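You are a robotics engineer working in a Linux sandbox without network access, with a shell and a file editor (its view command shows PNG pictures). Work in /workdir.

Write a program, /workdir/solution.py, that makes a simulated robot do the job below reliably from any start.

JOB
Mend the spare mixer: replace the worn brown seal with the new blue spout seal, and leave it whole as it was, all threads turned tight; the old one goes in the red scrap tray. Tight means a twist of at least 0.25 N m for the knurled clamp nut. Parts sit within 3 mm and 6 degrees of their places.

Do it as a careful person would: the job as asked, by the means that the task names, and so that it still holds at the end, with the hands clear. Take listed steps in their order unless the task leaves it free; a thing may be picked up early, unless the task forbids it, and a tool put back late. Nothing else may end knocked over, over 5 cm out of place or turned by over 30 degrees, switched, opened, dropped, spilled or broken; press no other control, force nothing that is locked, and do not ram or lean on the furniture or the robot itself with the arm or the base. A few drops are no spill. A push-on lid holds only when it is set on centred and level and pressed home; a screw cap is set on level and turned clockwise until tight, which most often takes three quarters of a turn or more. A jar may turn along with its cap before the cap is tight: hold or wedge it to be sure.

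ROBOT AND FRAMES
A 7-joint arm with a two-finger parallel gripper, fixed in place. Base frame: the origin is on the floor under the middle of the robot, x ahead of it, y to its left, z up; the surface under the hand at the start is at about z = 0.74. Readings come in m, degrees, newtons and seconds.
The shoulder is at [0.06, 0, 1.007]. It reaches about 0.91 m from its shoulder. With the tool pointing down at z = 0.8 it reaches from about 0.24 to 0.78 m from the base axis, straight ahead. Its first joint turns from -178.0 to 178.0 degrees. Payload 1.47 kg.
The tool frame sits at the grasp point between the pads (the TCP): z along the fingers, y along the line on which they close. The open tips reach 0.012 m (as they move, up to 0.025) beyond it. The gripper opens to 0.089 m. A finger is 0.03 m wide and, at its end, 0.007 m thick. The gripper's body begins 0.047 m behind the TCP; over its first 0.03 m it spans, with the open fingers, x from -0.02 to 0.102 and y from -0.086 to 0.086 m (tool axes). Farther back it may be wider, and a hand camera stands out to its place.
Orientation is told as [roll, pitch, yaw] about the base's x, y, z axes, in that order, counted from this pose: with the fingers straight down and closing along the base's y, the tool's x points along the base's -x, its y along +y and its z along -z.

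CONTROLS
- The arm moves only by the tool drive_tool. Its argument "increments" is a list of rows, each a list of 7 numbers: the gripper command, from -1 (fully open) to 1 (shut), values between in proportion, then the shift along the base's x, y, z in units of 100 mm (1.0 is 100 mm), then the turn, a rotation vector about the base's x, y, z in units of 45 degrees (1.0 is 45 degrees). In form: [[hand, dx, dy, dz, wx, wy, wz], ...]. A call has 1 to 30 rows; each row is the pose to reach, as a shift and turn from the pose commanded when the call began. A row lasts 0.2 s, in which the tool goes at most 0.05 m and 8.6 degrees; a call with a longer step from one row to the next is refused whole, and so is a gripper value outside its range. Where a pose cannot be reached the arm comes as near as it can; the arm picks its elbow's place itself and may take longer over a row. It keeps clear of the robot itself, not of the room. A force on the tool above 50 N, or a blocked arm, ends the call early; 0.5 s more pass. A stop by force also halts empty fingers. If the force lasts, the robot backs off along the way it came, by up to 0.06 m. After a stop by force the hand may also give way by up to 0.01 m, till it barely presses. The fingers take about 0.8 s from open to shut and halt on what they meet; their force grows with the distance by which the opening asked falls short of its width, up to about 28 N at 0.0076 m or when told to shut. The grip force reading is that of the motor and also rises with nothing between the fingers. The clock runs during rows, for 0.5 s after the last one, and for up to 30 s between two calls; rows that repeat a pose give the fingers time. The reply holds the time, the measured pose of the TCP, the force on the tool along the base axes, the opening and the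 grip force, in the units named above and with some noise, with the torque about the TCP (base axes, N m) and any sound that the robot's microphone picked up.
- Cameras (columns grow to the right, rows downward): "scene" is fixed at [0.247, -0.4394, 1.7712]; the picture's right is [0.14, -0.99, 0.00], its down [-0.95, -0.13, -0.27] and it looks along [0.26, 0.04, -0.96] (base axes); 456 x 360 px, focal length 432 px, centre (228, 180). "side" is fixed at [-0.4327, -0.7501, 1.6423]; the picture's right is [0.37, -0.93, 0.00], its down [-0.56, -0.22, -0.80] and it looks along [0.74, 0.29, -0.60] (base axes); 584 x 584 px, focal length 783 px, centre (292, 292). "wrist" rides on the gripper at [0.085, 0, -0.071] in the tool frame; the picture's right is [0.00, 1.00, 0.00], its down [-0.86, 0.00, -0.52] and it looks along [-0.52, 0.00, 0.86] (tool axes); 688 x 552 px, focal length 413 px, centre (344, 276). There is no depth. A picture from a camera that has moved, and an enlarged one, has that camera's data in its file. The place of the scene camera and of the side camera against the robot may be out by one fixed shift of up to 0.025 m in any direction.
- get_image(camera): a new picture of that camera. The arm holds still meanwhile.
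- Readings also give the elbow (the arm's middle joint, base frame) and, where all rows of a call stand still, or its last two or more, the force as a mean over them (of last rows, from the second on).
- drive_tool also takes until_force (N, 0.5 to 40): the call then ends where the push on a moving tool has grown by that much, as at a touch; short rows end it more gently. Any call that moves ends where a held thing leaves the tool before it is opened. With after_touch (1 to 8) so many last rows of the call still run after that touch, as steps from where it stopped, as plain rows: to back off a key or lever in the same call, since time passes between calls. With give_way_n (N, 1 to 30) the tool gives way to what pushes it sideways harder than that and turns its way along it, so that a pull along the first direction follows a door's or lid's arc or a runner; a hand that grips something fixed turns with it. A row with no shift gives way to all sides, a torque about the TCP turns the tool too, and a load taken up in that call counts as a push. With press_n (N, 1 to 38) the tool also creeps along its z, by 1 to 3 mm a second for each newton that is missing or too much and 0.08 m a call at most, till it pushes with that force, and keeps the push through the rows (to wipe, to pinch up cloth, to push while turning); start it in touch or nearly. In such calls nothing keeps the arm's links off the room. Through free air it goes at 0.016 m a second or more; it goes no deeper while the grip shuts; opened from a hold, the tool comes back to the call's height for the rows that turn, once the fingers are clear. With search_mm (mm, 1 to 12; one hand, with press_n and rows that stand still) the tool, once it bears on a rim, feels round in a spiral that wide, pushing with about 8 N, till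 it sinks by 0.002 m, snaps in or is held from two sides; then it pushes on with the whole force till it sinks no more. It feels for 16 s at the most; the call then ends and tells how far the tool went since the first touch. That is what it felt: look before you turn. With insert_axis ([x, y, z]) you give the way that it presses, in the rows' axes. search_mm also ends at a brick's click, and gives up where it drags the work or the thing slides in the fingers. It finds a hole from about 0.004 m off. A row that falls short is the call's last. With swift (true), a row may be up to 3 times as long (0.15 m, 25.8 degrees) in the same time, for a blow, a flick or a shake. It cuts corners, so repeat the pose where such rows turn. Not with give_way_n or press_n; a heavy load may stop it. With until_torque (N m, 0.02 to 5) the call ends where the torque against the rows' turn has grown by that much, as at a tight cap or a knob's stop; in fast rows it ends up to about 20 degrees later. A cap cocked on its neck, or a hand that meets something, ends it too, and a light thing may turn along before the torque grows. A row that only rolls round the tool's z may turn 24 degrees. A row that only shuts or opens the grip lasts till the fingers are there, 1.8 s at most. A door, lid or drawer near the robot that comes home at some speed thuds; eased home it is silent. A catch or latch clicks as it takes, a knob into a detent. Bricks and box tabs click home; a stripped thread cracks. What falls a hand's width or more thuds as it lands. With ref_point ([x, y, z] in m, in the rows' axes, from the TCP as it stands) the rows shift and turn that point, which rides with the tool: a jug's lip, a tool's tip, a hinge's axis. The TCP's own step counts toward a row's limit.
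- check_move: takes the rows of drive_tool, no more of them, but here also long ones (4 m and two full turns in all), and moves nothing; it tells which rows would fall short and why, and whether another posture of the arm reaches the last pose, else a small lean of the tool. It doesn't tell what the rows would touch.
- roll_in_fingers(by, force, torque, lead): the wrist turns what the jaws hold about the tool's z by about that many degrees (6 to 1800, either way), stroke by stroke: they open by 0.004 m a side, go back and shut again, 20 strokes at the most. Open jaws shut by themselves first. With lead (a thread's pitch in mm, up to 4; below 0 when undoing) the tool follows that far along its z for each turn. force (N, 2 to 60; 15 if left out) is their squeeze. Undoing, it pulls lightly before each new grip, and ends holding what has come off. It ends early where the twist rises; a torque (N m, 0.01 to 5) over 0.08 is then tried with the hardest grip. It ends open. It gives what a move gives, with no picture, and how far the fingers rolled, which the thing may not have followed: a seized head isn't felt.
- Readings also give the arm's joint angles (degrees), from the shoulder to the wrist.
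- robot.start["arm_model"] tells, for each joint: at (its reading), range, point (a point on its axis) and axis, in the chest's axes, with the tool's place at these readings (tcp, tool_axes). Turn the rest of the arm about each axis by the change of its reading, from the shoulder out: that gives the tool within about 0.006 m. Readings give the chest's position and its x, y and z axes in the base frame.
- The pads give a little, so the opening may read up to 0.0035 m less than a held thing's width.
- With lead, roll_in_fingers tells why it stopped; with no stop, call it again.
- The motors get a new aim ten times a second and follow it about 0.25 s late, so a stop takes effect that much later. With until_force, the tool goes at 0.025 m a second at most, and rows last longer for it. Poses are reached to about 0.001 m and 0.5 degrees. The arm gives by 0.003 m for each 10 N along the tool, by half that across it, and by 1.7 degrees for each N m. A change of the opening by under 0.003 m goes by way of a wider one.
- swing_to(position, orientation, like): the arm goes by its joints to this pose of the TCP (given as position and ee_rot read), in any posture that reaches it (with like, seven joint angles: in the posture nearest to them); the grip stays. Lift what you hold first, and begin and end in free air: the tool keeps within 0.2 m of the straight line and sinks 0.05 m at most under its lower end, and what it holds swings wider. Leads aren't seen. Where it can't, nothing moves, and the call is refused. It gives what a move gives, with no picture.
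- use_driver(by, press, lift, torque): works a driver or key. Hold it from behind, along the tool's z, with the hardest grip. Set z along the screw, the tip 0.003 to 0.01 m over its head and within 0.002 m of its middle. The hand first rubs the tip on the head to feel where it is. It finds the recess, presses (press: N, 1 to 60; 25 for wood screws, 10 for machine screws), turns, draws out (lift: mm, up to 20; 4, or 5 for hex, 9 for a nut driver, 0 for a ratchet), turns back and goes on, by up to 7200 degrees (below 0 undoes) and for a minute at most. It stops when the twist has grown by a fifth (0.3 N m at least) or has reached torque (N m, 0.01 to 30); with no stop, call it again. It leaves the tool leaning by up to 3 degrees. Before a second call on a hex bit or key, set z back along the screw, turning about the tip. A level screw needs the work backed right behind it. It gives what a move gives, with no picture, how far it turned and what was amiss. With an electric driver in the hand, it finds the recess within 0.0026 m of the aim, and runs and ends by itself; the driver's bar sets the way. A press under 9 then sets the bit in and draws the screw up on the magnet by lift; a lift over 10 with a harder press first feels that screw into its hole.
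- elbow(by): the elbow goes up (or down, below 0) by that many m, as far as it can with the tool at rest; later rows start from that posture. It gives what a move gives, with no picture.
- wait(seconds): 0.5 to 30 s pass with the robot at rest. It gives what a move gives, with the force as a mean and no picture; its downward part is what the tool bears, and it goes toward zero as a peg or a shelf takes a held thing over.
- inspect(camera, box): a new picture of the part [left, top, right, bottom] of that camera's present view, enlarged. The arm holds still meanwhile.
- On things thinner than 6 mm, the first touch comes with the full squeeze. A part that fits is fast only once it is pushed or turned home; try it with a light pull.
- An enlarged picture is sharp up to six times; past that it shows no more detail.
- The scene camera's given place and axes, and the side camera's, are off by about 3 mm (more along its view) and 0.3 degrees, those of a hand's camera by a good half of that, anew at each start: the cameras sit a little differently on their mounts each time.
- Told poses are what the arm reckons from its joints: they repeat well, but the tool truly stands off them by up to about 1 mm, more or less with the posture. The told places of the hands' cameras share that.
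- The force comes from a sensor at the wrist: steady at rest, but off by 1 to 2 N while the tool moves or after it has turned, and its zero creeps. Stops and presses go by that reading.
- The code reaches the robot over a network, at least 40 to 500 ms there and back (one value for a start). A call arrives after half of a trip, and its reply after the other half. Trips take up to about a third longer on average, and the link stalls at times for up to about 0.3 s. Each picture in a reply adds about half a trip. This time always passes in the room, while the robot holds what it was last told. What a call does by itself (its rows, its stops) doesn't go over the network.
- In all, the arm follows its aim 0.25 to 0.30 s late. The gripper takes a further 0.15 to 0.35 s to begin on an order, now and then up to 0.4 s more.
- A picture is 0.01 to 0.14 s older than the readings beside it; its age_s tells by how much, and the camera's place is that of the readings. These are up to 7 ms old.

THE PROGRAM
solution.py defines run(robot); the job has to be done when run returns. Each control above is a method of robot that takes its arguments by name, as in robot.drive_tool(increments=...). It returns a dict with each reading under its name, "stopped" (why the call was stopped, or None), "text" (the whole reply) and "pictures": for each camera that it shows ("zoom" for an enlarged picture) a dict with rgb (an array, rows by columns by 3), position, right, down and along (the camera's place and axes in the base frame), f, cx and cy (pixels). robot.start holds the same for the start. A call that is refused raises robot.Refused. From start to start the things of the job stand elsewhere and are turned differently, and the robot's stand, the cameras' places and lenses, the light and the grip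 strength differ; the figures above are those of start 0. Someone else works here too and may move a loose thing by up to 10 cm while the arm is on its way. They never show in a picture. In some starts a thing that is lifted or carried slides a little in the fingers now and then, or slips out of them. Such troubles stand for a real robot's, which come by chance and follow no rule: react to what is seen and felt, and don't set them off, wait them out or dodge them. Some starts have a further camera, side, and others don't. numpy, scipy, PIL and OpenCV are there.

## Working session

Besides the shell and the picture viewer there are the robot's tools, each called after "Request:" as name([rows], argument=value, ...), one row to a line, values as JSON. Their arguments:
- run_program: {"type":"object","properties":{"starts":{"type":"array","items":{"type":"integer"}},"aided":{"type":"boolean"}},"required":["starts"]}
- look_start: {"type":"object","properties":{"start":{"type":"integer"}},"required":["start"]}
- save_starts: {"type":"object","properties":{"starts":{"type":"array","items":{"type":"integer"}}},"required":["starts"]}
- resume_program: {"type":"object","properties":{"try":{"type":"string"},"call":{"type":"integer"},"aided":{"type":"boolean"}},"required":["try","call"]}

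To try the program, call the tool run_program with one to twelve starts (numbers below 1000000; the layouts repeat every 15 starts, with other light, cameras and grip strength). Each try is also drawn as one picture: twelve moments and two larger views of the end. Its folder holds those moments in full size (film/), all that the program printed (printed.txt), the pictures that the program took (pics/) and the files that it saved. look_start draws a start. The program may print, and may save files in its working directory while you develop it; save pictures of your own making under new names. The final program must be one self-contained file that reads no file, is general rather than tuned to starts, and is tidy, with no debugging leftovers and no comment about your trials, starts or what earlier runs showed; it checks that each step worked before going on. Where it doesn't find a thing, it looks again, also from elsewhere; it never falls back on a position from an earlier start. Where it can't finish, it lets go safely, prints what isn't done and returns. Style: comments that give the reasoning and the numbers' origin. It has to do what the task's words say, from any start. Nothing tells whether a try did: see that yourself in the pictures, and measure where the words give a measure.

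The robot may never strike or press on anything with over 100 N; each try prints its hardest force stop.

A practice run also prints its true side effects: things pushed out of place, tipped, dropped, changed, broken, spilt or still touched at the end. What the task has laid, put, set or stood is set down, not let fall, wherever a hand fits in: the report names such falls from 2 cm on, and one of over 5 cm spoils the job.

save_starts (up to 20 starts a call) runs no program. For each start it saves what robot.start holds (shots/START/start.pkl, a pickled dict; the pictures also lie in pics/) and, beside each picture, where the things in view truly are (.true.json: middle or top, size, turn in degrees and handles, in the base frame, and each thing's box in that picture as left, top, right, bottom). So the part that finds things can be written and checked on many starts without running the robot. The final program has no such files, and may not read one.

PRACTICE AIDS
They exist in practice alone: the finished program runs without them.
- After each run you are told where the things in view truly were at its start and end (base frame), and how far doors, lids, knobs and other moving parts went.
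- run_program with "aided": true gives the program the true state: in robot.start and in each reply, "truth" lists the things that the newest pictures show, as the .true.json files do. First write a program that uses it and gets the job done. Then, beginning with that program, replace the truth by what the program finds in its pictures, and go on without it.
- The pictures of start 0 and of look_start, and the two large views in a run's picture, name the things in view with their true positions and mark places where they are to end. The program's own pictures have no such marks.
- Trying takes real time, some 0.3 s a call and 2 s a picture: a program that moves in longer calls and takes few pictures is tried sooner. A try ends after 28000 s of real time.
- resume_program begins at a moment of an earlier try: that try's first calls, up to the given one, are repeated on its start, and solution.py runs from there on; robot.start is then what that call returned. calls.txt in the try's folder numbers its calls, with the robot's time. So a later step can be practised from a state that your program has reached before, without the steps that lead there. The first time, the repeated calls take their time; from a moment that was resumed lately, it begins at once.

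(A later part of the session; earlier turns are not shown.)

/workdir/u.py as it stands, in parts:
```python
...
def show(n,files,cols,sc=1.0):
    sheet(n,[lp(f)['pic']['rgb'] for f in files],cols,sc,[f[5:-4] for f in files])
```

```bash
cd /workdir && cat src/40_look.py
```

```text
# ---------------------------------------------------------------- moving about and finding things

class Lookout:
    """Knows the things on the bench, moves the hand among them and finds them with the hand camera."""

    def __init__(self, robot):
        self.robot, self.arm = robot, Arm(robot)
        self.parts = mixer_parts()
        self.handle, self.dome, self.nut, self.ring, self.spout, self.old, self.new = self.parts
        self.new.rests.append(self.new.lying(floor=0.016))     # on the rails of the parts board
        self.tray = Thing("scrap tray", TRAY, RED, range(0, 90, 6), spacing=0.005)
        self.mixer = Thing("mixer", PLATE + BODY + POST + CARTRIDGE, GREY, spacing=0.004)
        self.held, self.in_hand = None, None       # the part in the fingers, and its placement in the tool's frame
        self.mount = np.zeros(3)                   # the camera's offset from its told place
        self.first = View(robot.start["pictures"]["wrist"], tool_frame(self.arm.at), OPEN, self.mount)
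        self.white = None                          # the bench's colour in this light
        self.overviews = []                        # views of the bench before anything was moved
        self.heading = None                        # the side on which the camera rides at the mixer

    def around(self, *but):
        """Points in everything whose place is known."""
        things = [t for t in (self.mixer, self.tray, *self.parts) if t.place is not None and t not in but]
        return np.vstack([t.points() for t in things] + [np.zeros((1, 3))])

    def built(self, but=None):
        """The shape of the mixer with the parts that are on it now."""
        things = [self.mixer] + [p for p in self.parts if p.mounted and p is not but]
        return [solid for thing in things for solid in placed(thing.shape, thing.place)]

    def on_axis(self, height):
        return self.mixer.place @ frame(UP * height)

    def on_bench(self, along, front):
        """Spots by how far they lie from the mixer along its spout and toward the robot's side."""
        near = np.sign(local(self.mixer.place, [0, 0, 0])[1])
        return carried(self.mixer.place, np.stack([along, near * front, 0 * along], -1))

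    def go(self, goal):
        """Up, across and down, no higher than it takes to pass over everything."""
        arm, points = self.arm, self.around(self.held)
        load = carried(self.in_hand, self.held.body[::5]) if self.held else hand_corners(arm.gap)[0]
        tree = cKDTree(points)

        def passes(q):
            tool = tool_frame(q)
            below = carried(tool, load)            # nothing loose on the bench is 0.07 m tall
            return (below[:, 2].min() > TABLE + 0.07 and hand_room(tool, arm.gap, points) > 0.012
                    and tree.query(below, distance_upper_bound=0.012)[0].min() > 0.012)

        for z in np.arange(min(arm.aim[2], goal[2], 1.0), 1.04, 0.015):
            a, b = (raised_to(q, max(q[2], z)) for q in (arm.aim, goal))
            if all(map(passes, between(a, b, 0.02))):
                break
        arm.move(a, b, goal, rest=2)

    def look(self, point=None, half=0.0):
        """A picture of the hand camera; given a point in its view, an enlarged one of what lies within `half`."""
        tool = tool_frame(self.arm.at)
        if point is not None:                      # the camera rides on the tool, so the first view tells the pixels
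            point = carried(self.first.tool, local(tool, point))
            uv, r = self.first.pixels(point), self.first.f * half / np.linalg.norm(point - self.first.eye)
            box = np.clip([uv - r, uv + r], 0, self.first.rgb.shape[1::-1])
            if np.ptp(box, axis=0).min() > r:
                reply = self.robot.inspect(camera="wrist", box=[int(x) for x in box.ravel()])
                return View(reply["pictures"]["zoom"], tool, self.arm.gap, self.mount)
        return View(self.robot.get_image(camera="wrist")["pictures"]["wrist"], tool, self.arm.gap, self.mount)

    def kept_clear(self, q):
        """The pose, raised till the open hand is well clear of everything."""
        while hand_room(tool_frame(q), OPEN, self.around(self.held)) < 0.035:
            q = shifted(q, UP * 0.01)
        return q

    def vantage(self, spot, height):
        """The pose from which the camera, which is tipped by 31 degrees, looks down on a spot from that height.
        It stays where the arm reaches easily, and looks on from there."""
        back = stretch(spot) - np.clip(stretch(spot), 0.38, 0.70)
        q = pose(at_height(spot - back * toward(outward(spot)), TABLE + height), outward(spot),
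                 31 + np.degrees(np.arctan2(back, height)))
        return self.kept_clear(shifted(q, -tool_frame(q)[:3, :3] @ local(self.first.tool, self.first.eye)))

    def go_to_look(self, q):
        if not self.held:
            self.arm.set_gap(OPEN)
        self.go(q)

    def look_down(self, spot, height):
        self.go_to_look(self.vantage(spot, height))
        return self.look()

    def over_mixer(self, height, turn=0.0):
        self.go_to_look(pose(self.on_axis(height)[:3, 3], self.heading + turn))

    def find_mixer(self):
        """Look along the bench, first where the scene camera is aimed."""
        whole = self.mixer.shape + [s for p in self.parts[:5] for s in placed(p.shape, frame(UP * p.seat))]
        scene = self.robot.start["pictures"]["scene"]
        eye, along = np.array(scene["position"]), np.array(scene["along"])
        ahead = outward(eye + along * (TABLE - eye[2]) / along[2])
        for i, (side, reach) in enumerate([(0, 0.62), (0, 0.74), (30, 0.62), (-30, 0.62), (60, 0.62), (-60, 0.62)]):
            spot = [0.06, 0, TABLE] + reach * toward(ahead + side)
            if i == 0:
                self.arm.swing(self.vantage(spot, 0.47))
            view = self.look_down(spot, 0.47)
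            guesses = hunt(view, whole, frame(UP * TABLE), spot, 0.22, range(0, 360, 6), 6)
            place, score = best_of(fit(view, whole, g, freedom([3, 3, 0], [0, 0, 3]), 60) for g in guesses)
            if score > 0.3 and self.survey_mixer(place):
                self.white, self.overviews = np.median(view.rgb.reshape(-1, 3), 0), [view]
                for thing in (self.new, self.tray):
                    thing.place, _ = best_of(self.search(view, thing, place[:3, 3], 0.33))
                return
        raise Trouble("the mixer was not found")

    def set_mixer(self, place):
        self.mixer.place = place
        self.heading = bearing(place[:, 0]) + 180.0            # away from the spout
        for part in self.parts:
            if part.mounted:
                part.place = self.on_axis(part.seat)

    def survey_mixer(self, guess):
        """Look closely from two opposite sides. The camera's own offset turns with the hand and the mixer does not,
        which tells the two apart."""
        for part in self.parts[:6]:
            part.mounted = True
        self.set_mixer(guess)
        top = HANDLE + placed(DOME, frame(UP * (self.dome.seat - self.handle.seat)))
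        fits = []
        for turn in (180, 0):
            self.over_mixer(0.22, turn)
            view = self.look()
            place, score = fit(view, top, self.handle.place, freedom([3, 3, 2], [0, 0, 1]))
            if score < SEEN:
                return False
            fits.append(place[:3, 3])
        middle = at_height(np.mean(fits, 0), TABLE + self.handle.seat)
        self.mount = self.mount + view.tool[:3, :3].T @ (middle - at_height(fits[1], np.mean(fits, 0)[2]))
        plate, _ = fit(view, PLATE, guess, freedom([3, 3, 2], [0, 0, 1]))
        self.set_mixer(frame(at_height(middle, TABLE), bearing(plate[:, 0])))
        return True

    def looks_right(self, view, thing, place):
        points = thing.points(place)[::3]
        r, g, b = view.colour(points[~hidden(self.built(thing), points, view.eye)]) / self.white
        return all(low < x < high for x, (low, high) in zip((r / g, b / g), thing.colour))

    def plausible(self, view, thing, place):
        points = thing.points(place)[::5]
        return (points[:, 2].min() > TABLE - 0.012 and inside(self.built(thing), points).mean() < 0.25
                and self.looks_right(view, thing, place))

    def unexplained(self, view, thing):
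        """Parts look alike, so those that are still where they were put are taken out of the view."""
        for other in self.parts:
            if other not in (thing, self.held) and other.place is not None and not other.mounted:
                points = other.points()[view.shows(other.points())]
                if len(points) and (len(points) < 0.7 * len(other.body)
                                    or fit(view, other.shape, other.place, freedom([3, 3, 1], [0, 0, 2]))[1] > SEEN):
                    view = view.without(view.covered_by(points))
        return view

    def search(self, view, thing, spot, half, rests=None, least=SEEN):
        """The placements and scores, best first, in which this view may show the thing within `half` of the spot.
        What has fallen may lie any way up, askew, and on the board or the mixer's plate."""
        view, ways, free = self.unexplained(view, thing), thing.rests, freedom([2.5, 2.5, 2], [0, 0, 3])
        if thing.lost_at is not None:
            ways = thing.falls + [frame(UP * z) @ thing.falls[0] for z in (0.016, 0.035)]
            free = freedom([3, 3, 4], [6, 6, 3])
        fits = []
        for rest in rests or [frame(-at_height(thing.middle(way), 0)) @ way for way in ways]:
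            turns = range(0, 360, 15) if thing.round and 1 < tilt(rest) < 179 else thing.turns
            guesses = hunt(view, thing.shape, frame(UP * TABLE) @ rest, spot, half, turns, 40)
            guesses = itertools.islice((g for g in guesses if self.looks_right(view, thing, g)), 4)
            fits += [fit(view, thing.shape, g, free, 100, self.built(thing)) for g in guesses]
        return sorted((f for f in fits if f[1] > least and self.plausible(view, thing, f[0])), key=lambda f: -f[1])

    def look_aslant(self, part, fits, heading):
        """From above, a part may look the same either way up, and a tilt hardly shows: a second view settles it.
        Gives the best placement, and its score over both views."""
        middle = part.middle(fits[0][0])
        self.go_to_look(self.kept_clear(pose(middle + UP * 0.09, heading)))
        view = self.look(middle, 0.02 + np.ptp(part.hull[:, 0]) / 2)
        refits = []
        for guess, first in [f for f in fits if apart(part.middle(f[0]), middle) < 0.03][:8]:
            place, score = fit(view, part.shape, guess, freedom([2, 2, 3], [7, 7, 2]), cover=self.built(part))
            if score > SEEN and self.plausible(view, part, place):
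                refits.append((place, (first + 2 * score) / 3))
        return best_of(refits)

    def seek_on_mixer(self, part):
        """Has the part fallen back over the stem? On the post it hangs level; above that it may lie askew."""
        rests = [frame(UP * z) for z in np.arange(part.seat, part.entry + 0.004, 0.007)]
        rests += [frame(UP * z, pitch=pitch) for z in np.arange(part.entry + 0.004, STEM_TOP + 0.008, 0.01)
                  for pitch in (0, 14, 28)]
        self.over_mixer(0.24, 180)
        view = self.look()
        fits = self.search(view, part, self.mixer.place[:3, 3], 0.012, rests)
        return (*(self.look_aslant(part, fits, self.heading) if fits else (None, 0.0)), view)

    def seek_closely(self, thing, spot, half):
        view = self.look_down(spot, 0.23)
        fits = self.search(view, thing, spot, half)
        if fits and thing.lost_at is not None:
            beside = bearing(spot - self.mixer.place[:3, 3]) - outward(spot)       # the mixer must not hide it
            return (*self.look_aslant(thing, fits, outward(spot) + np.clip(wrap(beside), -120, 120)), view)
        return (*best_of(fits), view)

    def seek_from_afar(self, thing, view):
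        """Close looks at whatever in a wide view is a little like the thing."""
        tried = []
        for place, _ in self.search(view, thing, view.eye, 0.32, least=0.24):
            if len(tried) < 3 and all(apart(thing.middle(place), other) > 0.03 for other in tried):
                tried.append(thing.middle(place))
                with contextlib.suppress(OutOfReach):
                    yield self.seek_closely(thing, tried[-1], 0.05)

    def seek_nearby(self, thing):
        """Look where the thing was, then repeat the overviews. In these a grey part, which has no colour to tell it
        by, stands out as what is new."""
        if thing.lost_at is None and thing.place is not None:
            yield self.seek_closely(thing, thing.middle(), 0.02)
        if thing.lost_at is not None and apart(thing.lost_at, self.mixer.place[:3, 3]) < 0.15:
            yield self.seek_on_mixer(thing)
        for earlier in self.overviews:
            self.go_to_look(pose_of(earlier.tool))
            view = self.look()
            yield from self.seek_from_afar(thing, view.without(view.same_as(earlier) & (thing.colour is GREY)))

    def seek_farther(self, thing):
        for u, v in [(-0.2, -0.02), (0.2, -0.02), (-0.3, 0.2), (0.35, 0.2), (0.0, -0.12)]:
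            with contextlib.suppress(OutOfReach):
                yield from self.seek_from_afar(thing, self.look_down(self.on_bench(u, v), 0.44))

    def find(self, thing):
        """Set the thing's place, and give a close view of it. A doubtful sighting counts if none is better."""
        for seek in (self.seek_nearby, self.seek_farther):
            found = []
            for place, score, view in seek(thing):
                found += [(place, score, view)] * (place is not None)
                if score > (0.5 if thing.lost_at is None else 0.58):
                    break
            if found:
                thing.place, _, view = best_of(found)
                return view
        raise Trouble(f"the {thing.name} was not found")

    def look_in_hand(self):
        """Measure how the held part sits; it may have slid and tipped between the pads. Gives the view, or None
        if that does not show it."""
        part = self.held
        guess = tool_frame(self.arm.at) @ self.in_hand
        view = self.look(carried(guess, UP * part.height / 2), 0.042)
        place, score = fit(view, part.shape, guess, freedom([3, 1, 5], [2, 8, 2 * (not part.round)], view.tool), 300)
        if score < SEEN:
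            return None
        self.in_hand = np.linalg.inv(view.tool) @ place
        return view
```

```bash
cd /workdir && cat src/50_hands.py src/60_job.py
```

```text
# ---------------------------------------------------------------- picking up and setting down

class Handling(Lookout):
    """Picks parts up however they lie, and lays them on the bare bench."""

    def __init__(self, robot):
        super().__init__(robot)
        self.plain = False                         # the part is held as it has to be for the mixer
        self.blocked = []                          # grips on whose way the fingers met something
        self.spots = self.bare = None              # a grid on the bench, and how far each spot is from any edge
        self.berths = {}                           # the placement that is kept free for each part

    def survey_bench(self):
        """Map the bare bench between the robot and the mixer. What comes off last gets the nearest berth, so that
        no part is carried over another."""
        view = self.look_down(self.on_bench(0.06, 0.22), 0.45)
        self.overviews.insert(0, view)
        self.spots = self.on_bench(*np.mgrid[-0.25:0.38:0.004, 0.0:0.33:0.004])
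        bare = view.shows(self.spots) & ~view.busy(self.spots)
        room = 0.004 * ndimage.distance_transform_edt(np.pad(bare, 1))[1:-1, 1:-1]
        patches, count = ndimage.label(room > 0.02)
        self.bare = room * (patches == 1 + np.argmax(np.bincount(patches.ravel(), minlength=2)[1:]))
        for part in self.parts[4::-1]:
            self.berths[part] = self.berth(part, frame(yaw=self.heading + 180) @ part.rests[0])

    def berth(self, part, lying):
        """The best place for a part that lies like that: with room for the fingers, for the hand's body beside what
        is tall, and then near the mixer and far from the bench's edge."""
        taken = np.vstack([self.around(part)] + [p.points(at) for p, at in self.berths.items() if p is not part])[::7]
        room = self.bare
        for points, keep in ((taken, 0.015), (taken[taken[:, 2] > TABLE + 0.06], 0.06)):
            room = np.minimum(room, cKDTree(points[:, :2]).query(self.spots[..., :2])[0] - keep)
        cell = np.array([self.spots[1, 0], self.spots[0, 1]]) - self.spots[0, 0]
        spine = carried(lying, np.outer(np.arange(0, part.hull[:, 0].max() - 0.018, 0.012), [1, 0, 0]))
        room = np.min([ndimage.shift(room, -cell @ p / 0.004 ** 2, order=0) for p in spine], 0)
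        u, v, _ = np.moveaxis(local(self.mixer.place, self.spots + spine.mean(0)), -1, 0)
        merit = np.minimum(room, 0.055) - 0.02 * np.abs(u) - 0.08 * np.abs(v)
        merit[(stretch(self.spots) < 0.33) | (stretch(self.spots) > 0.64) | (room < 0.035)] = -1
        if merit.max() == -1:
            raise Trouble(f"there is no room on the bench for the {part.name}")
        return frame(self.spots.reshape(-1, 3)[np.argmax(merit)]) @ lying

    def gripping(self, part):
        return abs(self.arm.gap - part.width) < 0.004          # the pads give by up to 3.5 mm

    def check_grip(self, part):
        if not self.gripping(part):
            raise Trouble("it is not in the fingers")

    def usual_heading(self, part, place):
        return outward(place[:3, 3]) if part.lean else self.heading

    def facing(self, part, place, hold):
        """The tool's pose for that hold on a part at `place`; a round part is turned to suit the arm."""
        q = pose_of(place @ hold)
        turn = self.usual_heading(part, place) + 180.0 - q[5]
        return pose_of(place @ frame(yaw=turn * part.round) @ hold)

    def carrying(self, place):
        """The tool's pose that brings the held part to a place."""
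        return self.facing(self.held, place, np.linalg.inv(self.in_hand))

    def choose_hold(self, part, view):
        """The hold with room for the fingers, by what is known to lie round the part and what the view shows.
        Failing a plain one, that from which the part can be set down most nearly the right way up."""
        gap, floor = part.width + PLAY, max(carried(part.place, part.hull)[:, 2].min(), TABLE)
        points = self.around()
        points = points[apart(points, part.middle()) < 0.05 + 2 * (points[:, 2] - TABLE + 0.02)]
        x, y = np.mgrid[-0.016:0.017:0.002, gap / 2:gap / 2 + 0.011:0.002]
        soles = np.dstack([np.tile(x, 2), np.hstack([y, -y]), np.tile(0 * x + tip(gap), 2)])

        def cost(hold, plain):
            tool = part.place @ hold
            lows = carried(tool, hand_corners(part.width))[..., 2].min(1)
            if tilt(tool) < 128 or lows[0] < floor - (0.004 if plain else 0.001) or lows[1:].min() < TABLE + 0.008:
                return np.inf
            q, feet = pose_of(tool), carried(tool, soles)
            room = min(hand_room(frame(way_out(q) * z) @ tool, gap, points) for z in (0, 0.03, 0.07))
            crowded = 3 * view.busy(feet)[feet[..., 2] < feet[..., 2].min() + 0.008].mean() * (floor < TABLE + 0.03)
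            tried = sum(apart(q, b) < 0.015 and angle_between(q, b) < 25 for b in self.blocked)
            if plain:
                detour = abs(wrap(q[5] - 180 - self.usual_heading(part, tool))) / 180 * part.round
            else:
                off_centre = abs(local(hold, part.waist[:3, 3])[0])
                detour = 2.5 + part.landing(np.linalg.inv(hold))[1] / 12 + 30 * off_centre + (180 - tilt(tool)) / 90
            return 1000 * max(0.005 - room, 0) + crowded + 3 * tried + strain(q) + detour

        holds = [(hold, True) for hold in part.holds()] + [(hold, False) for hold in part.odd_holds()]
        costs = np.array([cost(*h) for h in holds])
        for i in np.argsort(costs)[:min(20, np.isfinite(costs).sum())]:
            goal = pose_of(part.place @ holds[i][0])
            if self.arm.reaches(raised_to(goal, self.arm.aim[2]), goal):
                return holds[i]
        raise OutOfReach("it lies out of reach")

    def reach_for(self, part, goal, clear, floor):
        """Bring the open fingers round the part from `clear` above it. With `floor`, feel for what it lies on."""
        arm, gap, out = self.arm, part.width + PLAY, way_out(goal)
        lengthen = (tip(part.width) - tip(gap)) * -tool_frame(goal)[2, 2]      # the tips go on down as they close
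        arm.set_gap(gap)
        self.go(shifted(goal, out * clear))
        if arm.feel(-out * (clear + (lengthen + 0.002) * floor), 4.0):
            short = arm.at[2] - goal[2]
            if short > 0.004:
                self.blocked.append(goal)
                raise Trouble("the fingers met something on the way down")
            goal = shifted(goal, out * max(short + lengthen - 0.0005, 0))
        arm.move(goal, rest=1)

    def close_on(self, part, hold):
        self.arm.grip(part.width - SQUEEZE)
        self.check_grip(part)
        self.held, self.in_hand = part, np.linalg.inv(hold)
        part.mounted, part.lost_at = False, None

    def lift(self, *goals):
        """Slowly, and with no more pull than a snap fit needs."""
        arm = self.arm
        if arm.drive([q for a, b in zip((arm.aim, *goals), goals) for q in between(a, b, 0.005)], until_force=25):
            raise Trouble("it is caught on something")
        self.check_grip(self.held)

    def let_go(self, rise):
        part, self.held = self.held, None
        part.place = tool_frame(self.arm.at) @ self.in_hand
        self.arm.grip(part.width + PLAY - 0.004)
        self.arm.move(shifted(self.arm.aim, way_out(self.arm.aim) * rise), step=0.015)

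    def plan_landing(self, where):
        """The tool's pose in which the held part touches down; `where` gives its place for the way it then lies."""
        part = self.held
        tool, _ = part.landing(self.in_hand)
        spot = where(frame(yaw=self.heading + 180) @ part.rests[0])[:3, 3]

        def cost(turn):
            q = pose_of(frame(spot, turn) @ tool)
            amiss = q[5] - self.usual_heading(part, frame(spot)) if part.round else turn - self.heading
            return strain(q) + abs(wrap(amiss - 180)) / 360

        for turn in sorted(self.heading + np.arange(0, 360, 10), key=cost)[:12]:
            with contextlib.suppress(Trouble):
                goal = pose_of(where(frame(yaw=turn) @ tool @ self.in_hand) @ np.linalg.inv(self.in_hand))
                if (hand_room(tool_frame(goal), part.width + PLAY, self.around(part, self.tray)) > 0.005
                        and self.arm.reaches(raised_to(goal, max(self.arm.aim[2], goal[2] + 0.075)), goal)):
                    return goal
        raise Trouble("there is no way to set it down")

    def set_down(self, where):
        arm, part = self.arm, self.held
        self.go(shifted(self.plan_landing(where), UP * 0.075))
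        self.check_grip(part)
        self.look_in_hand()
        goal = self.plan_landing(where)            # anew, since it may have slid on the way
        self.go(shifted(goal, UP * 0.072))
        arm.feel(-UP * 0.088, 3.0)
        self.check_grip(part)
        if arm.at[2] > goal[2] + 0.012:
            self.bare[apart(self.spots, part.middle(tool_frame(goal) @ self.in_hand)) < 0.04] = 0
            raise Trouble("something was in the way under it")
        self.let_go(0.04)
        if part.landing(self.in_hand)[1] > 15:     # let go askew, it topples to one side or the other
            part.lost_at, part.place = part.middle(), None

    def park(self, part):
        self.set_down(lambda lying: self.berth(part, lying))


# ---------------------------------------------------------------- the repair

class Repair(Handling):
    """Takes the mixer apart from the top down, changes the seal and builds it up again."""

    def __init__(self, robot):
        super().__init__(robot)
        self.troubles = (Trouble, robot.Refused)
        self.stem = None                           # the cartridge's placement once the nut is tight

    # ------------------------------------------------------------ taking parts

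    def pick(self, part):
        arm, hold, self.plain = self.arm, part.hold, True
        if not part.mounted:
            view = self.find(part)
        height = part.place[2, 3] - TABLE
        threaded = height > 0.06 and apart(part.place[:3, 3], self.mixer.place[:3, 3]) < 0.025
        if threaded and height < part.entry - 0.003:           # the mixer holds it level and on its axis
            height = part.seat if height < part.seat + 0.006 else height
            part.place = frame(self.on_axis(height)[:3, 3], bearing(part.place[:, 0]))
            goal = self.facing(part, part.place, hold)
        else:
            hold, self.plain = self.choose_hold(part, view)
            goal = pose_of(part.place @ hold)
        tall = np.ptp(carried(part.place, part.hull[part.hull[:, 0] < 0.1])[:, 2])
        self.reach_for(part, goal, max(tall, (STEM_TOP - height) * threaded) + 0.008, floor=not threaded)
        if part is self.nut and threaded and height < part.entry - 0.003:
            self.unscrew()
        self.close_on(part, hold)
        if not threaded:
            self.lift(shifted(arm.aim, UP * 0.02))
        elif tilt(part.place) < 3:
            self.lift(shifted(arm.aim, UP * (STEM_TOP + 0.012 - height)))
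        else:                                      # askew, it could hook the loose cartridge: level it first
            level = righting(part.place[:3, 2]) @ part.place
            level[:3, 3] = self.on_axis(height + 0.0005 * tilt(part.place))[:3, 3]
            self.lift(pose_of(level @ hold), shifted(pose_of(level @ hold), UP * (STEM_TOP + 0.012 - height)))

    # ------------------------------------------------------------ the nut

    def stroke(self, by, **stops):
        """Take a new grip on the nut and turn it, following the thread; True if stopped. A stroke of up to
        270 degrees, half to either side of the last joint's middle, keeps off that joint's stops."""
        arm = self.arm
        arm.grip(self.nut.width + 0.010)
        arm.spin(outward(arm.aim) + 180 - by / 2 - unwound(arm.aim)[5], 23)
        arm.grip(self.nut.width - SQUEEZE)
        self.check_grip(self.nut)
        arm.ease()
        stopped = arm.spin(by, 15, PITCH * by / 360, **stops)
        arm.ease()
        return stopped

    def unscrew(self):
        """Half a turn more than the thread has, then a light pull to see that the nut is free."""
        for strokes in range(1, 13):
            self.stroke(270)
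            if 0.75 * strokes >= THREAD_TURNS + 0.5 and not self.arm.feel(UP * 0.006, 8.0):
                return
        raise Trouble("it does not come off its thread")

    def tighten(self):
        """Turn the nut in short strokes till the wrist feels the twist; a weak grip settles for less."""
        arm = self.arm
        tight = any("torque asked" in arm.roll(by=400, torque=twist, lead=1000 * PITCH)
                    for twist in (TWIST, TWIST, TWIST, 0.33, 0.33))
        arm.move(shifted(arm.aim, UP * 0.05))
        if not tight:
            raise Trouble("the clamp nut did not get tight")

    def screw_home(self):
        """Long strokes till just short of the seat; the last part with the twist watched."""
        nut, self.held = self.nut, None
        nut.place = self.on_axis(nut.seat + PITCH * THREAD_TURNS)
        self.arm.grip(nut.width + 0.010)
        self.arm.move(self.facing(nut, nut.place, nut.hold))
        any(self.stroke(-270, until_torque=0.2) for _ in range(5))
        self.tighten()

    # ------------------------------------------------------------ putting parts on

    def post_in(self, view):
        """The mixer's placement by the top of its post."""
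        post, score = fit(view, POST, self.mixer.place, freedom([1.5, 1.5, 1], [0, 0, 0]),
                          cover=placed(CARTRIDGE, self.mixer.place))
        return frame(at_height(post[:3, 3], TABLE), self.heading + 180) if score > SEEN else self.mixer.place

    def sight_post(self):
        """With the post bare, fix its axis from the posture in which the parts go back on."""
        self.over_mixer(0.195)
        self.set_mixer(self.post_in(self.look(self.on_axis(POST_TOP)[:3, 3], 0.035)))

    def sight_stem(self):
        """The cartridge has play in the post and turns a little with the nut: see where its square stem ended."""
        self.over_mixer(0.195)
        view = self.look(self.on_axis(STEM_TOP - 0.008)[:3, 3], 0.025)
        stem, score = fit(view, CARTRIDGE[1:], self.mixer.place, freedom([0.7, 0.7, 0], [0, 0, 3]))
        self.stem = stem if score > SEEN else self.mixer.place

    def lower(self, part, goal, depth):
        """Feel the held part down to `goal`; over the last `depth` it has about half a millimetre of play.
        Where it bears on the rim, the torque tells on which side, and it has to go that way. True if it got there."""
        arm, hanging = self.arm, self.arm.load()
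        push = 12.0 if part in (self.dome, self.handle) else 6.0               # these two snap on at about 5 N
        stages = [(depth + 0.003, 3.0, 0.003), (depth - 0.004, 2.5, 0.0007), (-0.001 * push, push, 0.002)]
        for _ in range(4):
            for height, force, step in stages:
                way = goal[2] + height - arm.aim[2]
                if way < 0 and arm.feel(UP * way, force, step):
                    break
            left = arm.at[2] - goal[2]
            if left < min(0.005 if part.lean else 0.003, depth - 0.003):       # a seal is held 3 mm up the pads
                return True
            arm.drive([shifted(arm.aim, -UP * 0.001)])
            force, torque = arm.load() - hanging
            torque -= np.cross(tool_frame(arm.at)[:3, :3] @ self.in_hand[:3, 3], force)
            side = toward(bearing(torque) + 90) * (left > depth - 0.003)
            back = shifted(arm.aim, UP * 0.004)
            arm.move(back, shifted(back, 0.0007 * side + 0.00015 * at_height(force, 0)), rest=1)
        return False

    def put_on(self, part):
        """Lower the held part over the stem and the post, upright and on the axis, till it is at its seat."""
        arm = self.arm
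        height = part.seat + PITCH * THREAD_TURNS * (part is self.nut)
        above = STEM_TOP + 0.012 - height
        seat = self.stem @ frame(UP * height) if part is self.handle else self.on_axis(height)
        self.go(shifted(self.carrying(seat), UP * (above + 0.012)))
        for _ in range(3):
            self.check_grip(part)
            view = self.look_in_hand()
            if not view or angle_between(self.carrying(seat), self.facing(part, seat, part.hold)) > 12:
                raise Trouble("it sits askew in the fingers")
            if part.lean:                          # the arm's error changes with its posture: see the post anew
                seat = self.post_in(view) @ frame(UP * height)
            goal = self.carrying(seat)
            arm.move(shifted(goal, UP * above), rest=1)
            if self.lower(part, goal, part.entry - height):
                break
            self.lift(raised_to(arm.aim, goal[2] + above + 0.005))
        else:
            raise Trouble("it does not go down to its seat")
        self.check_grip(part)
        part.lost_at = seat[:3, 3]                 # until it has been seen on its seat
        if part is self.nut:
            self.screw_home()
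        else:
            self.let_go(above)
        self.check_seat(part)
        part.mounted, part.place, part.lost_at = True, self.on_axis(part.seat), None

    def seen_on_seat(self, part, turn=0.0):
        """How the part sits, counted from its seat."""
        self.over_mixer(0.22, turn)
        seat = self.on_axis(part.seat)
        free = freedom([1, 1, 3], [2, 2, 3 * (not part.round)])
        place, score = fit(self.look(), part.shape, seat, free, cover=self.built(part))
        if score < SEEN:
            raise Trouble(f"the {part.name} is not to be seen on its seat")
        return np.linalg.inv(seat) @ place

    def check_seat(self, part):
        """Within the 3 mm and 6 degrees that the job allows."""
        off = self.seen_on_seat(part, 0 if part.round else 180)
        if np.linalg.norm(off[:3, 3]) > 0.003 or tilt(off) > 6 or abs(bearing(off[:, 0])) > 6:
            raise Trouble(f"the {part.name} does not sit right")

    def straighten_spout(self):
        """The nut drags the spout round a little. Closing the fingers on its tube swivels it back; since that could
        ease the nut, its twist is tried again."""
        if abs(bearing(self.seen_on_seat(self.spout, 180)[:, 0])) > 1.2:       # 1.5 mm at the spout's middle
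            self.reach_for(self.spout, pose(carried(self.spout.place, [0.11, 0, 0.057]), self.heading), 0.04, False)
            self.arm.grip(self.spout.width - SQUEEZE)
            self.arm.grip(self.spout.width + PLAY)
            self.reach_for(self.nut, self.facing(self.nut, self.nut.place, self.nut.hold), 0.055, False)
            self.tighten()

    # ------------------------------------------------------------ the old seal

    def scrap(self, part):
        self.find(self.tray)
        self.set_down(lambda lying: frame(at_height(self.tray.place[:3, 3], TABLE + 0.004)) @ lying)
        part.lost_at = self.tray.middle()          # until it has been seen in the tray
        view = self.find(self.tray)
        place, _ = best_of(self.search(view, part, self.tray.middle(), 0.04))
        if place is None or np.abs(local(self.tray.place, part.points(place))).max() > 0.055:
            raise Trouble("it is not in the tray")
        part.place, part.lost_at = place, None

    # ------------------------------------------------------------ the whole

    def recover(self, part, trouble):
        """Get the hand free after a failed step. A part that it still holds will be laid down and gripped anew."""
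        arm, self.plain = self.arm, False
        with contextlib.suppress(Trouble):         # a slip may be told only now
            arm.drive([arm.aim] * 3)
        if self.held and self.gripping(part):
            foot = (tool_frame(arm.aim) @ self.in_hand)[:3, 3]
            threaded = apart(foot, self.mixer.place[:3, 3]) < 0.025
            with contextlib.suppress(Trouble):
                self.lift(shifted(arm.aim, UP * max(0.01, (TABLE + STEM_TOP + 0.015 - foot[2]) * threaded)))
                return
        if self.held or part.mounted:
            self.held, part.mounted, part.lost_at = None, False, arm.at[:3]
        if part.lost_at is not None:
            part.place = None
        arm.grip(max(part.width + PLAY, arm.gap))
        arm.move(shifted(arm.aim, way_out(arm.aim) * 0.03), step=0.01)
        arm.move(raised_to(arm.aim, max(arm.aim[2], TABLE + 0.24)))
        if isinstance(trouble, OutOfReach):        # high over the bench there is room to untangle the arm
            arm.swing(pose([0.06, 0, 1.1] + 0.42 * toward(outward(arm.at)), outward(arm.at)))

    def transfer(self, part, put):
        """Pick the part up and put it somewhere. After a slip it is found again; from an odd hold it is first laid
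        down, each time nearer the right way up."""
        for _ in range(14):
            try:
                if not self.held:
                    self.pick(part)
                if self.plain:
                    return put(part)
                self.park(part)
            except self.troubles as trouble:
                print(f"{part.name}: {trouble}")
                with contextlib.suppress(*self.troubles):
                    self.recover(part, trouble)
        raise Trouble("it failed time after time")

    def prepare(self):
        """Nothing is taken apart unless the new seal, the tray and room for the parts are there."""
        self.find_mixer()
        for thing in (self.new, self.tray):
            if thing.place is None:
                self.find(thing)
        self.survey_bench()

    def withdraw(self):
        """End with the hand empty and well above everything."""
        arm = self.arm
        with contextlib.suppress(*self.troubles):
            if self.held:
                self.park(self.held)
        with contextlib.suppress(*self.troubles):
            if self.held:                          # no berth to be had: set it down on whatever is below
                arm.feel(UP * (TABLE - arm.aim[2]), 3.0)
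                self.let_go(0.04)
            arm.move(raised_to(arm.aim, max(arm.aim[2], TABLE + 0.30)))

    def run(self):
        def moving(part, verb, put):
            return f"{verb} the {part.name}", lambda: self.transfer(part, put)

        steps = [("find the mixer, the blue seal and the tray", self.prepare),
                 *[moving(part, "take off", self.park) for part in self.parts[:5]],
                 ("measure the post", self.sight_post),
                 moving(self.old, "scrap", self.scrap),
                 *[moving(part, "fit", self.put_on) for part in (self.new, self.spout, self.ring, self.nut)],
                 ("straighten the spout", self.straighten_spout),
                 ("measure the stem", self.sight_stem),
                 *[moving(part, "fit", self.put_on) for part in (self.dome, self.handle)]]
        for i, (name, step) in enumerate(steps):
            try:
                step()
            except self.troubles as trouble:
                print(f"Could not {name}: {trouble}. Not done: {', '.join(name for name, _ in steps[i:])}.")
                break
        else:
            print("The mixer is whole again with the blue seal; the brown one is in the tray.")
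        self.withdraw()


def run(robot):
    Repair(robot).run()
```

```bash
cd /workdir && cat mk.sh lg.sh ed.py u.py v.py fake.py src/dev.py src/devrun.py src/drops.py t_plan.py; ls; ls runs | tail -20; df -h . | tail -1
```

```text
cat src/[0-9]*.py src/dev.py src/devrun.py "$@" > solution.py && python3 -c "
import solution; solution.mixer_parts()" && python3 -m pyflakes solution.py 2>/dev/null | head
# usage: lg.sh run pattern
for d in runs/$1; do echo "## $d"; grep -E "$2" $d/log.txt | sed -E 's/^    //; s/ at \[[^]]*\]//; s/truetilt/tt/; s/LOOK_IN_HAND/LIH/; s/SEEN_ON_SEAT/SEAT/; s/ t[0-9.]+ \[/ [/; s/stopped in row//' | cut -c1-${3:-150}; done
def sub(f,*pairs):
    s=open(f).read()
    for a,b in zip(pairs[::2],pairs[1::2]):
        assert s.count(a)==1,(s.count(a),a)
        s=s.replace(a,b)
    open(f,'w').write(s)
def span(f,a,b,new):
    s=open(f).read(); assert s.count(a)==1,(s.count(a),a); i=s.index(a); j=s.index(b,i+len(a)) if b else len(s)
    open(f,'w').write(s[:i]+new+s[j:])
A,S,V,T,L,H,J=['src/'+x+'.py' for x in '10_arm 20_shapes 30_vision 35_things 40_look 50_hands 60_job'.split()]
import json,numpy as np,cv2
from PIL import Image
def load(p):
    c=json.load(open(p.replace('.png','.json'))); c={k:(np.array(v,float) if isinstance(v,list) else v) for k,v in c.items()}
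    c['rgb']=np.array(Image.open(p).convert('RGB')); return c
def proj(c,P):
    v=np.asarray(P)-c['position']; z=v@c['along']
    return np.stack([c['cx']+c['f']*(v@c['right'])/z,c['cy']+c['f']*(v@c['down'])/z],-1)
def rect(c,o,ex,ey,xr,yr,res,grid=0.01,gain=1.5):
    xs=np.arange(xr[0],xr[1],res); ys=np.arange(yr[1],yr[0],-res)
    X,Y=np.meshgrid(xs,ys); P=np.array(o)+X[...,None]*np.array(ex)+Y[...,None]*np.array(ey)
    uv=(proj(c,P)-0.5).astype(np.float32)
    im=cv2.remap(c['rgb'],uv[...,0],uv[...,1],cv2.INTER_CUBIC)
    im=np.clip(im*gain,0,255).astype(np.uint8)
    if grid:
        ov=im.copy()
        for x in np.arange(np.ceil(xr[0]/grid)*grid,xr[1],grid):
            i=int(round((x-xr[0])/res)); cv2.line(ov,(i,0),(i,len(ys)),(0,255,0),1); cv2.putText(im,'%d'%round(x*1000),(i+1,10),0,0.35,(255,255,0))
        for y in np.arange(np.ceil(yr[0]/grid)*grid,yr[1],grid):
            i=int(round((yr[1]-y)/res)); cv2.line(ov,(0,i),(len(xs),i),(0,255,0),1); cv2.putText(im,'%d'%round(y*1000),(0,i-1),0,0.35,(255,255,0))
        im=cv2.addWeighted(im,0.8,ov,0.2,0)
    return im
def save(n,im): Image.fromarray(im).save('pics/'+n)
import pickle,glob
def lp(f):
    d=pickle.load(open(f,'rb')); p=d['pic']; p['rgb']=cv2.imdecode(p['rgb'],1)
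    for k in('position','right','down','along'): p[k]=np.array(p[k],float)
    d['file']=f; return d
def sheet(n,ims,cols,sc=1.0,labels=None):
    ims=[cv2.resize(m,None,fx=sc,fy=sc,interpolation=cv2.INTER_AREA if sc<1 else cv2.INTER_CUBIC) if sc!=1 else m.copy() for m in ims]
    h=max(m.shape[0] for m in ims); w=max(m.shape[1] for m in ims)
    W=np.zeros((h*((len(ims)+cols-1)//cols),w*cols,3),np.uint8)
    for i,m in enumerate(ims):
        if m.ndim==2: m=np.dstack([m]*3)
        m=np.ascontiguousarray(m)
        if labels: cv2.putText(m,labels[i],(3,12),0,0.4,(255,255,0))
        W[h*(i//cols):h*(i//cols)+m.shape[0],w*(i%cols):w*(i%cols)+m.shape[1]]=m
    save(n,W)
def show(n,files,cols,sc=1.0):
    sheet(n,[lp(f)['pic']['rgb'] for f in files],cols,sc,[f[5:-4] for f in files])
from u import *
import time
for _f in sorted(glob.glob('src/[0-9]*.py')): exec(compile(open(_f).read(),_f,'exec'))
RUNS=sorted(glob.glob('runs/01[345]_start*'),key=lambda s:int(s.split('start')[1]))
def vw(f,mount=np.zeros(3)):
    d=lp(f); v=View(d['pic'],tool_frame(np.array(d['at'])),d['gap'],d.get('mount',mount) if mount is None or not np.any(mount) else mount); v.d=d; return v
def draw(v,shape,place,half=110,sc=2,more=()):
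    p,_=outline(shape,place,v.eye); uv=v.pixels(p[v.shows(p)])
    c=np.rint(v.pixels(carried(place,[0,0,0.01]))).astype(int)
    im=cv2.copyMakeBorder(np.clip(v.rgb*1.25,0,255).astype(np.uint8),900,900,900,900,0)[c[1]+900-half:c[1]+900+half,c[0]+900-half:c[0]+900+half]
    im=cv2.resize(im,None,fx=sc,fy=sc,interpolation=cv2.INTER_CUBIC if sc>1 else cv2.INTER_AREA)
    for s,pl in more: uv=np.vstack([uv,v.pixels(outline(s,pl,v.eye)[0])])
    for q in (uv-c+half+0.5)*sc-0.5: cv2.circle(im,tuple(np.rint(q*16).astype(int).tolist()),12,(255,0,255),-1,cv2.LINE_AA,4)
    return im
def tilt(T): return np.degrees(np.arccos(np.clip(T[2,2],-1,1)))

import copy
def placed(shape,pl):
    out=[copy.copy(s) for s in shape]
    for s in out: s.place=pl@s.place
    return out
def G(D,t,i=0): 
    fs=sorted(glob.glob(f'{D}/p*_{t}.pkl')); return fs[i] if fs else None
def tune(make,p,data,steps,rounds=3):
    """coordinate search of shape parameters; data = [view, pose, free]"""
    p=np.array(p,float)
    def ev(p,upd=False):
        sh=make(*p); tot=[]
        for d in data:
            v,T,free=d; m,s=snap(v,sh,T,free,np.zeros((1,free.shape[1])),0)
            if upd: d[1]=nudged(T,free@m[0])
            tot.append(s[0])
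        return np.mean(tot)
    for d in data: d[1]=fit(d[0],make(*p),d[1],d[2])[0]
    print('start',ev(p,True))
    for r in range(rounds):
        for i,st in enumerate(steps):
            if not st: continue
            c=[p+np.eye(len(p))[i]*st*k*0.6**r for k in(-2,-1,0,1,2)]
            p=c[int(np.argmax([ev(q) for q in c]))]; s=ev(p,True)
        print(np.round(p,2).tolist(),round(s,3))
    return p
from v import *
class FR:
    Refused=KeyError
    start=pickle.load(open('shots/2/start.pkl','rb'))
def job(d=None):
    j=Repair(FR()); j.arm.reaches=lambda *a:True
    if d is None: j.set_mixer(frame([0.67,0.12,0.74],-90)); return j
    j.set_mixer(d['mixer']); j.white=d['white']; j.mount=d['mount']
    for p in j.parts+[j.tray]:
        x=d['places'].get(p.name,(None,False)); p.place,p.mounted=x[:2]; p.lost_at=x[2] if len(x)>2 else None
    return j
import pickle, time as _time, os
class Spy:
    """dev only: logs calls, saves pictures with truth"""
    def __init__(s,robot):
        s._r=robot; s.start=robot.start; s.Refused=robot.Refused; s.n=0; s.tag=''; s.last=robot.start; s.log=open('log.txt','w'); s.T={}; s.extra=dict
        s.upd(robot.start)
    def upd(s,r):
        for t in r.get('truth',[]) or []: s.T[t['name']]=t
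    def say(s,*a):
        s.log.write('    '+' '.join(str(x) for x in a)+'\n'); s.log.flush()
    def __getattr__(s,name):
        f=getattr(s._r,name)
        def call(**kw):
            import sys
            fr=sys._getframe(1); st=[]
            while fr and len(st)<7: st.append(fr.f_code.co_name); fr=fr.f_back
            st=[x for x in st if x not in('drive','follow','<genexpr>','run','<module>','_run_code','_run_module_as_main','<lambda>','w','move','transfer')][:3]
            try: r=f(**kw)
            except s.Refused as e:
                s.say('REFUSED',name,e); raise
            s.n+=1; s.upd(r)
            if 'position' in r: s.last=r
            if name in('get_image','inspect'):
                for k,p in r['pictures'].items():
                    p=dict(p); p['rgb']=cv2.imencode('.png',p['rgb'])[1]
                    pickle.dump(dict(tag=s.tag,cam=kw['camera'],pic=p,at=[*s.last['position'],*s.last['ee_rot']],gap=s.last['finger_gap'],truth=r.get('truth'),T=dict(s.T),**s.extra()),open(f'p{s.n:03d}_{s.tag}.pkl','wb'))
                s.log.write(f'{s.n} {name} {s.tag}\n')
            elif 'position' in r:
                known=('time','position','ee_rot','force','moment','finger_gap','finger_force','joint angles','elbow','joints allow','chest','mean force','stops so far')
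                extra=[l.replace("the force on the tool changed by as much as was asked; the commanded pose now lies on the row's line, as far along as the tool got",'touch') for l in r['text'].split('\n') if not l.startswith(known)]
                s.log.write(f"{s.n} {'<'.join(st)} t{r['time']} {r['position']} {r['ee_rot']} F{r.get('mean force',r['force'])} M{r['moment']} g{r['finger_gap']}/{r['finger_force']} E={r['elbow'][2]:.2f} {extra or ''}\n".replace(', ',','))
            else: s.log.write(f"{s.n} {name} {r['text']!r}\n")
            s.log.flush()
            return r
        return call
_run=run
def run(robot):
    import functools, traceback, builtins
    robot=Spy(robot); G=globals(); J=[]
    NM={'handle':('mixer handle',[0.033,0,0.017]),'dome cover':('dome cover',[0,0,0.012]),'clamp nut':('knurled clamp nut',[0,0,0.0117]),'slide ring':('slide ring',[0,0,0.0025]),'spout':('swivel spout',[0.070,0,0.0315]),'brown seal':('worn brown seal',[0,0,0.003]),'blue seal':('blue spout seal',[0,0,0.003]),'scrap tray':('red scrap tray',[0,0,0.011])}
    r1=lambda x:'['+' '.join('%.1f'%v for v in x)+']'
    def err(th,place):
        n,c=NM[th.name]; t=robot.T.get(n)
        if place is None: return 'None true %s'%(t and (t['centre'],t['tilt']),)
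        s='at %s tilt %.1f yaw %.1f'%(np.round(place[:3,3],4).tolist(),tilt(place),bearing(place[:,0])+90)
        if t: s+=' ERR %s truetilt %s yaw %s'%(r1((carried(place,c)-t['centre'])*1000),t['tilt'],t['yaw'])
        return s
    G['print']=lambda *a:(robot.say('PRINT',*a),builtins.print(*a))
    f0=G['fit']; sc=[0]
    def f(*a,**k):
        r=f0(*a,**k); sc.append(r[1]); return r
    G['fit']=f
    def hook(name,after=None):
        if not hasattr(Repair,name): return
        m=getattr(Repair,name)
        def w(s,*a,**k):
            old=robot.tag; th=next((x for x in a if isinstance(x,Thing)),s.held)
            if name not in('search',): robot.tag=name.replace('_','')+('-'+th.name.split()[0] if th else '')
            if name=='transfer': robot.say('=====',th.name,a[1].__name__); robot.job=s; robot.phase=a[1].__name__
            n=len(sc); robot.extra=lambda:dict(mount=s.mount,white=s.white,mixer=s.mixer.place,in_hand=s.in_hand,held=s.held and s.held.name,places={p.name:(p.place,p.mounted,p.lost_at) for p in s.parts+[s.tray]})
            try: r=m(s,*a,**k)
            except Trouble: robot.say('  !',name,'scores',np.round(sorted(sc[n:])[::-1][:3],2)); raise
            finally: robot.tag=old
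            if after: robot.say(name.upper(),th.name if th else '',after(s,th,r),'sc %.2f'%max(sc[n:]+[0]))
            return r
        setattr(Repair,name,w)
    def inh(s,th,r):
        D=th.hold@s.in_hand; d=s.in_hand[:3,3]-np.linalg.inv(th.hold)[:3,3]
        return 'd %s tip %s '%(r1(d*1000),r1(np.degrees(D[:2,2])))+err(th,tool_frame(s.arm.at)@s.in_hand).split('] ',1)[1]
    mix=lambda s,th,r:'%s %s H %.1f mount %s'%(r,np.round(s.mixer.place[:2,3],4),s.heading,r1(s.mount*1000))
    hook('find_mixer');hook('survey_mixer',mix);hook('sight_post',mix);hook('sight_stem',lambda s,th,r:'%s yaw %.1f true %s'%(r1(local(s.mixer.place,s.stem[:3,3])*1000),bearing(s.stem[:,0])+90,robot.T.get('mixer cartridge',{}).get('yaw')));hook('survey_bench');hook('find');hook('transfer')
    hook('search',lambda s,th,r:err(th,best_of(r)[0])+' all '+' '.join('%.0f:%.2f'%(tilt(p),c) for p,c in r[:5]));hook('look_in_hand',inh);hook('seen_on_seat',lambda s,th,r:r1(r[:3,3]*1000)+' '+err(th,s.on_axis(th.seat)@r))
    hook('look_aslant',lambda s,th,r:err(th,r[0])+' best %.2f'%r[1]);hook('seek_on_mixer');hook('lower',lambda s,th,r:r)
    hook('choose_hold',lambda s,th,r:'plain %s tool %s miss %.0f'%(r[1],r1(pose_of(th.place@r[0])[3:]),th.landing(np.linalg.inv(r[0]))[1]))
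    hook('set_down',lambda s,th,r:'tool %s uv %s miss %.0f'%(r1(s.arm.at[3:]),r1(local(s.mixer.place,s.arm.at[:3])[:2]*100),th.landing(s.in_hand)[1]))
    if 'devsetup' in G: G['devsetup'](robot)
    t=_time.process_time()
    try: _run(robot)
    except Exception: robot.say('CRASH',traceback.format_exc()); raise
    robot.say('END cpu',round(_time.process_time()-t))
def devsetup(robot,P=0.55,WILD=0.6):
    """dev only: lets parts fall at random moments"""
    rng=np.random.default_rng(int(abs(robot.start['joint angles'][0])*10+robot.start['pictures']['wrist']['rgb'].sum()))
    d0=Arm.drive; st=dict(key=None,left=None)
    def drive(a,poses,**k):
        j=robot.__dict__.get('job')
        if j and j.held:
            key=(j.held.name,robot.phase)
            if key!=st['key']: st.update(key=key,left=rng.uniform(0.02,0.38) if rng.random()<P else None)
            if st['left'] is not None:
                L=np.cumsum([np.linalg.norm((p-q)[:3]) for p,q in zip([a.aim]+poses,poses)])
                if L[-1]>st['left']:
                    i=int(np.searchsorted(L,st['left'])); st['left']=None
                    if d0(a,poses[:i+1],**k): return True
                    foot=(tool_frame(a.aim)@j.in_hand)[:3,3]; r=apart(foot,j.mixer.place[:3,3]); q=a.aim.copy(); wild=[0,0]
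                    if (r>0.09 and foot[2]>0.83 or foot[2]>0.925) and rng.random()<WILD:
                        m=35 if r>0.09 else 12; wild=rng.uniform(-m,m,2); 
                        if j.held is j.spout or j.held.lean: wild[1]*=0.3
                        w=q.copy(); w[3:5]+=wild; d0(a,between(a.aim,w))
                    robot.say('DROP',j.held.name,np.round(local(j.mixer.place,foot),3),np.round(wild))
                    h=a.hand; a.set_gap(j.held.width+0.02)
                    for hh in (a.hand,h):
                        a.hand=hh
                        try: d0(a,[a.aim]*4)
                        except Trouble: pass
                    if np.any(wild): d0(a,between(a.aim,q))
                    raise Trouble('dropped on purpose')
                st['left']-=L[-1]
        return d0(a,poses,**k)
    Arm.drive=drive
from fake import *
j=job()
class NV:
    def busy(s,p): return np.zeros(p.shape[:-1],bool)
for p in j.parts[:5]+j.parts[6:]:
    for f in p.falls:
        o=[]
        for yaw in (0,70,180):
            p.place=frame([0.5,0.0,0.74],yaw)@f; t=time.time()
            try:
                h,pl=j.choose_hold(p,NV()); T,m=p.landing(np.linalg.inv(h))
                o.append('%s %s>%s miss %.0f tilt %.0f'%('P' if pl else 'o',np.round(pose_of(p.place@h)[3:]).astype(int),np.round(pose_of(T)[3:5]).astype(int),m,tilt(T@np.linalg.inv(h))))
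            except Trouble as e: o.append(str(e))
        print(p.name[:6],round(tilt(f)),' | '.join(o),'%.1fs'%(time.time()-t))
    p.place=None
a.txt
base.py
ed.py
fake.py
inh.sh
lg.sh
mk.sh
mont.py
pics
runs
shots
solution.py
src
src_v1
st.py
start0
summ.py
t_bare.py
t_bias.py
t_cal.py
t_fall.py
t_far.py
t_hand.py
t_lever.py
t_mix.py
t_onmix.py
t_plan.py
t_tab.py
t_tune.py
u.py
v.py
019_start2
019_start3
020_start0
020_start1
020_start10
020_start3
020_start4
020_start6
020_start7
020_start8
021_start0
021_start2
021_start3
021_start5
021_start7
021_start9
022_start1
022_start5
022_start8
022_start9
/dev/vda        252G  2.6G   79G   4% /
```

```bash
cd /workdir && ls runs/022_start1 runs/022_start9 | head -120; python3 -c "
from u import *
fs=sorted(glob.glob('runs/022_start[158]/p*seenonseat-spout.pkl'))
print(fs)
show('a.png',fs,2,0.7)
"
```

```text
runs/022_start1:
calls.txt
film
film.png
log.txt
p003_findmixer.pkl
p005_surveymixer.pkl
p007_surveymixer.pkl
p009_surveybench.pkl
p017_lookinhand-handle.pkl
p030_lookinhand-dome.pkl
p080_lookinhand-clamp.pkl
p093_lookinhand-slide.pkl
p107_lookinhand-spout.pkl
p114_sightpost.pkl
p122_find-scrap.pkl
p125_lookinhand-brown.pkl
p132_find-scrap.pkl
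p134_find-blue.pkl
p142_lookinhand-blue.pkl
p155_seenonseat-blue.pkl
p157_find-spout.pkl
p165_lookinhand-spout.pkl
p177_seenonseat-spout.pkl
p179_find-slide.pkl
p187_lookinhand-slide.pkl
p199_seenonseat-slide.pkl
p201_find-clamp.pkl
p209_lookinhand-clamp.pkl
p252_seenonseat-clamp.pkl
p254_seenonseat-spout.pkl
pics
printed.txt
solution.py

runs/022_start9:
calls.txt
film
film.png
log.txt
p003_findmixer.pkl
p005_surveymixer.pkl
p007_surveymixer.pkl
p009_surveybench.pkl
p017_lookinhand-handle.pkl
p030_lookinhand-dome.pkl
p080_lookinhand-clamp.pkl
p093_lookinhand-slide.pkl
p107_lookinhand-spout.pkl
p114_sightpost.pkl
p122_find-scrap.pkl
p127_lookinhand-brown.pkl
p134_find-brown.pkl
p142_find-scrap.pkl
p147_lookinhand-brown.pkl
p154_find-brown.pkl
p162_find-scrap.pkl
p167_lookinhand-brown.pkl
p174_find-brown.pkl
p182_find-scrap.pkl
p187_lookinhand-brown.pkl
p194_find-brown.pkl
p202_find-scrap.pkl
p207_lookinhand-brown.pkl
p214_find-brown.pkl
p222_find-scrap.pkl
p227_lookinhand-brown.pkl
p234_find-brown.pkl
p242_find-scrap.pkl
p247_lookinhand-brown.pkl
pics
printed.txt
solution.py
['runs/022_start1/p177_seenonseat-spout.pkl', 'runs/022_start1/p254_seenonseat-spout.pkl', 'runs/022_start5/p177_seenonseat-spout.pkl', 'runs/022_start5/p255_seenonseat-spout.pkl', 'runs/022_start8/p183_seenonseat-spout.pkl', 'runs/022_start8/p261_seenonseat-spout.pkl']
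```

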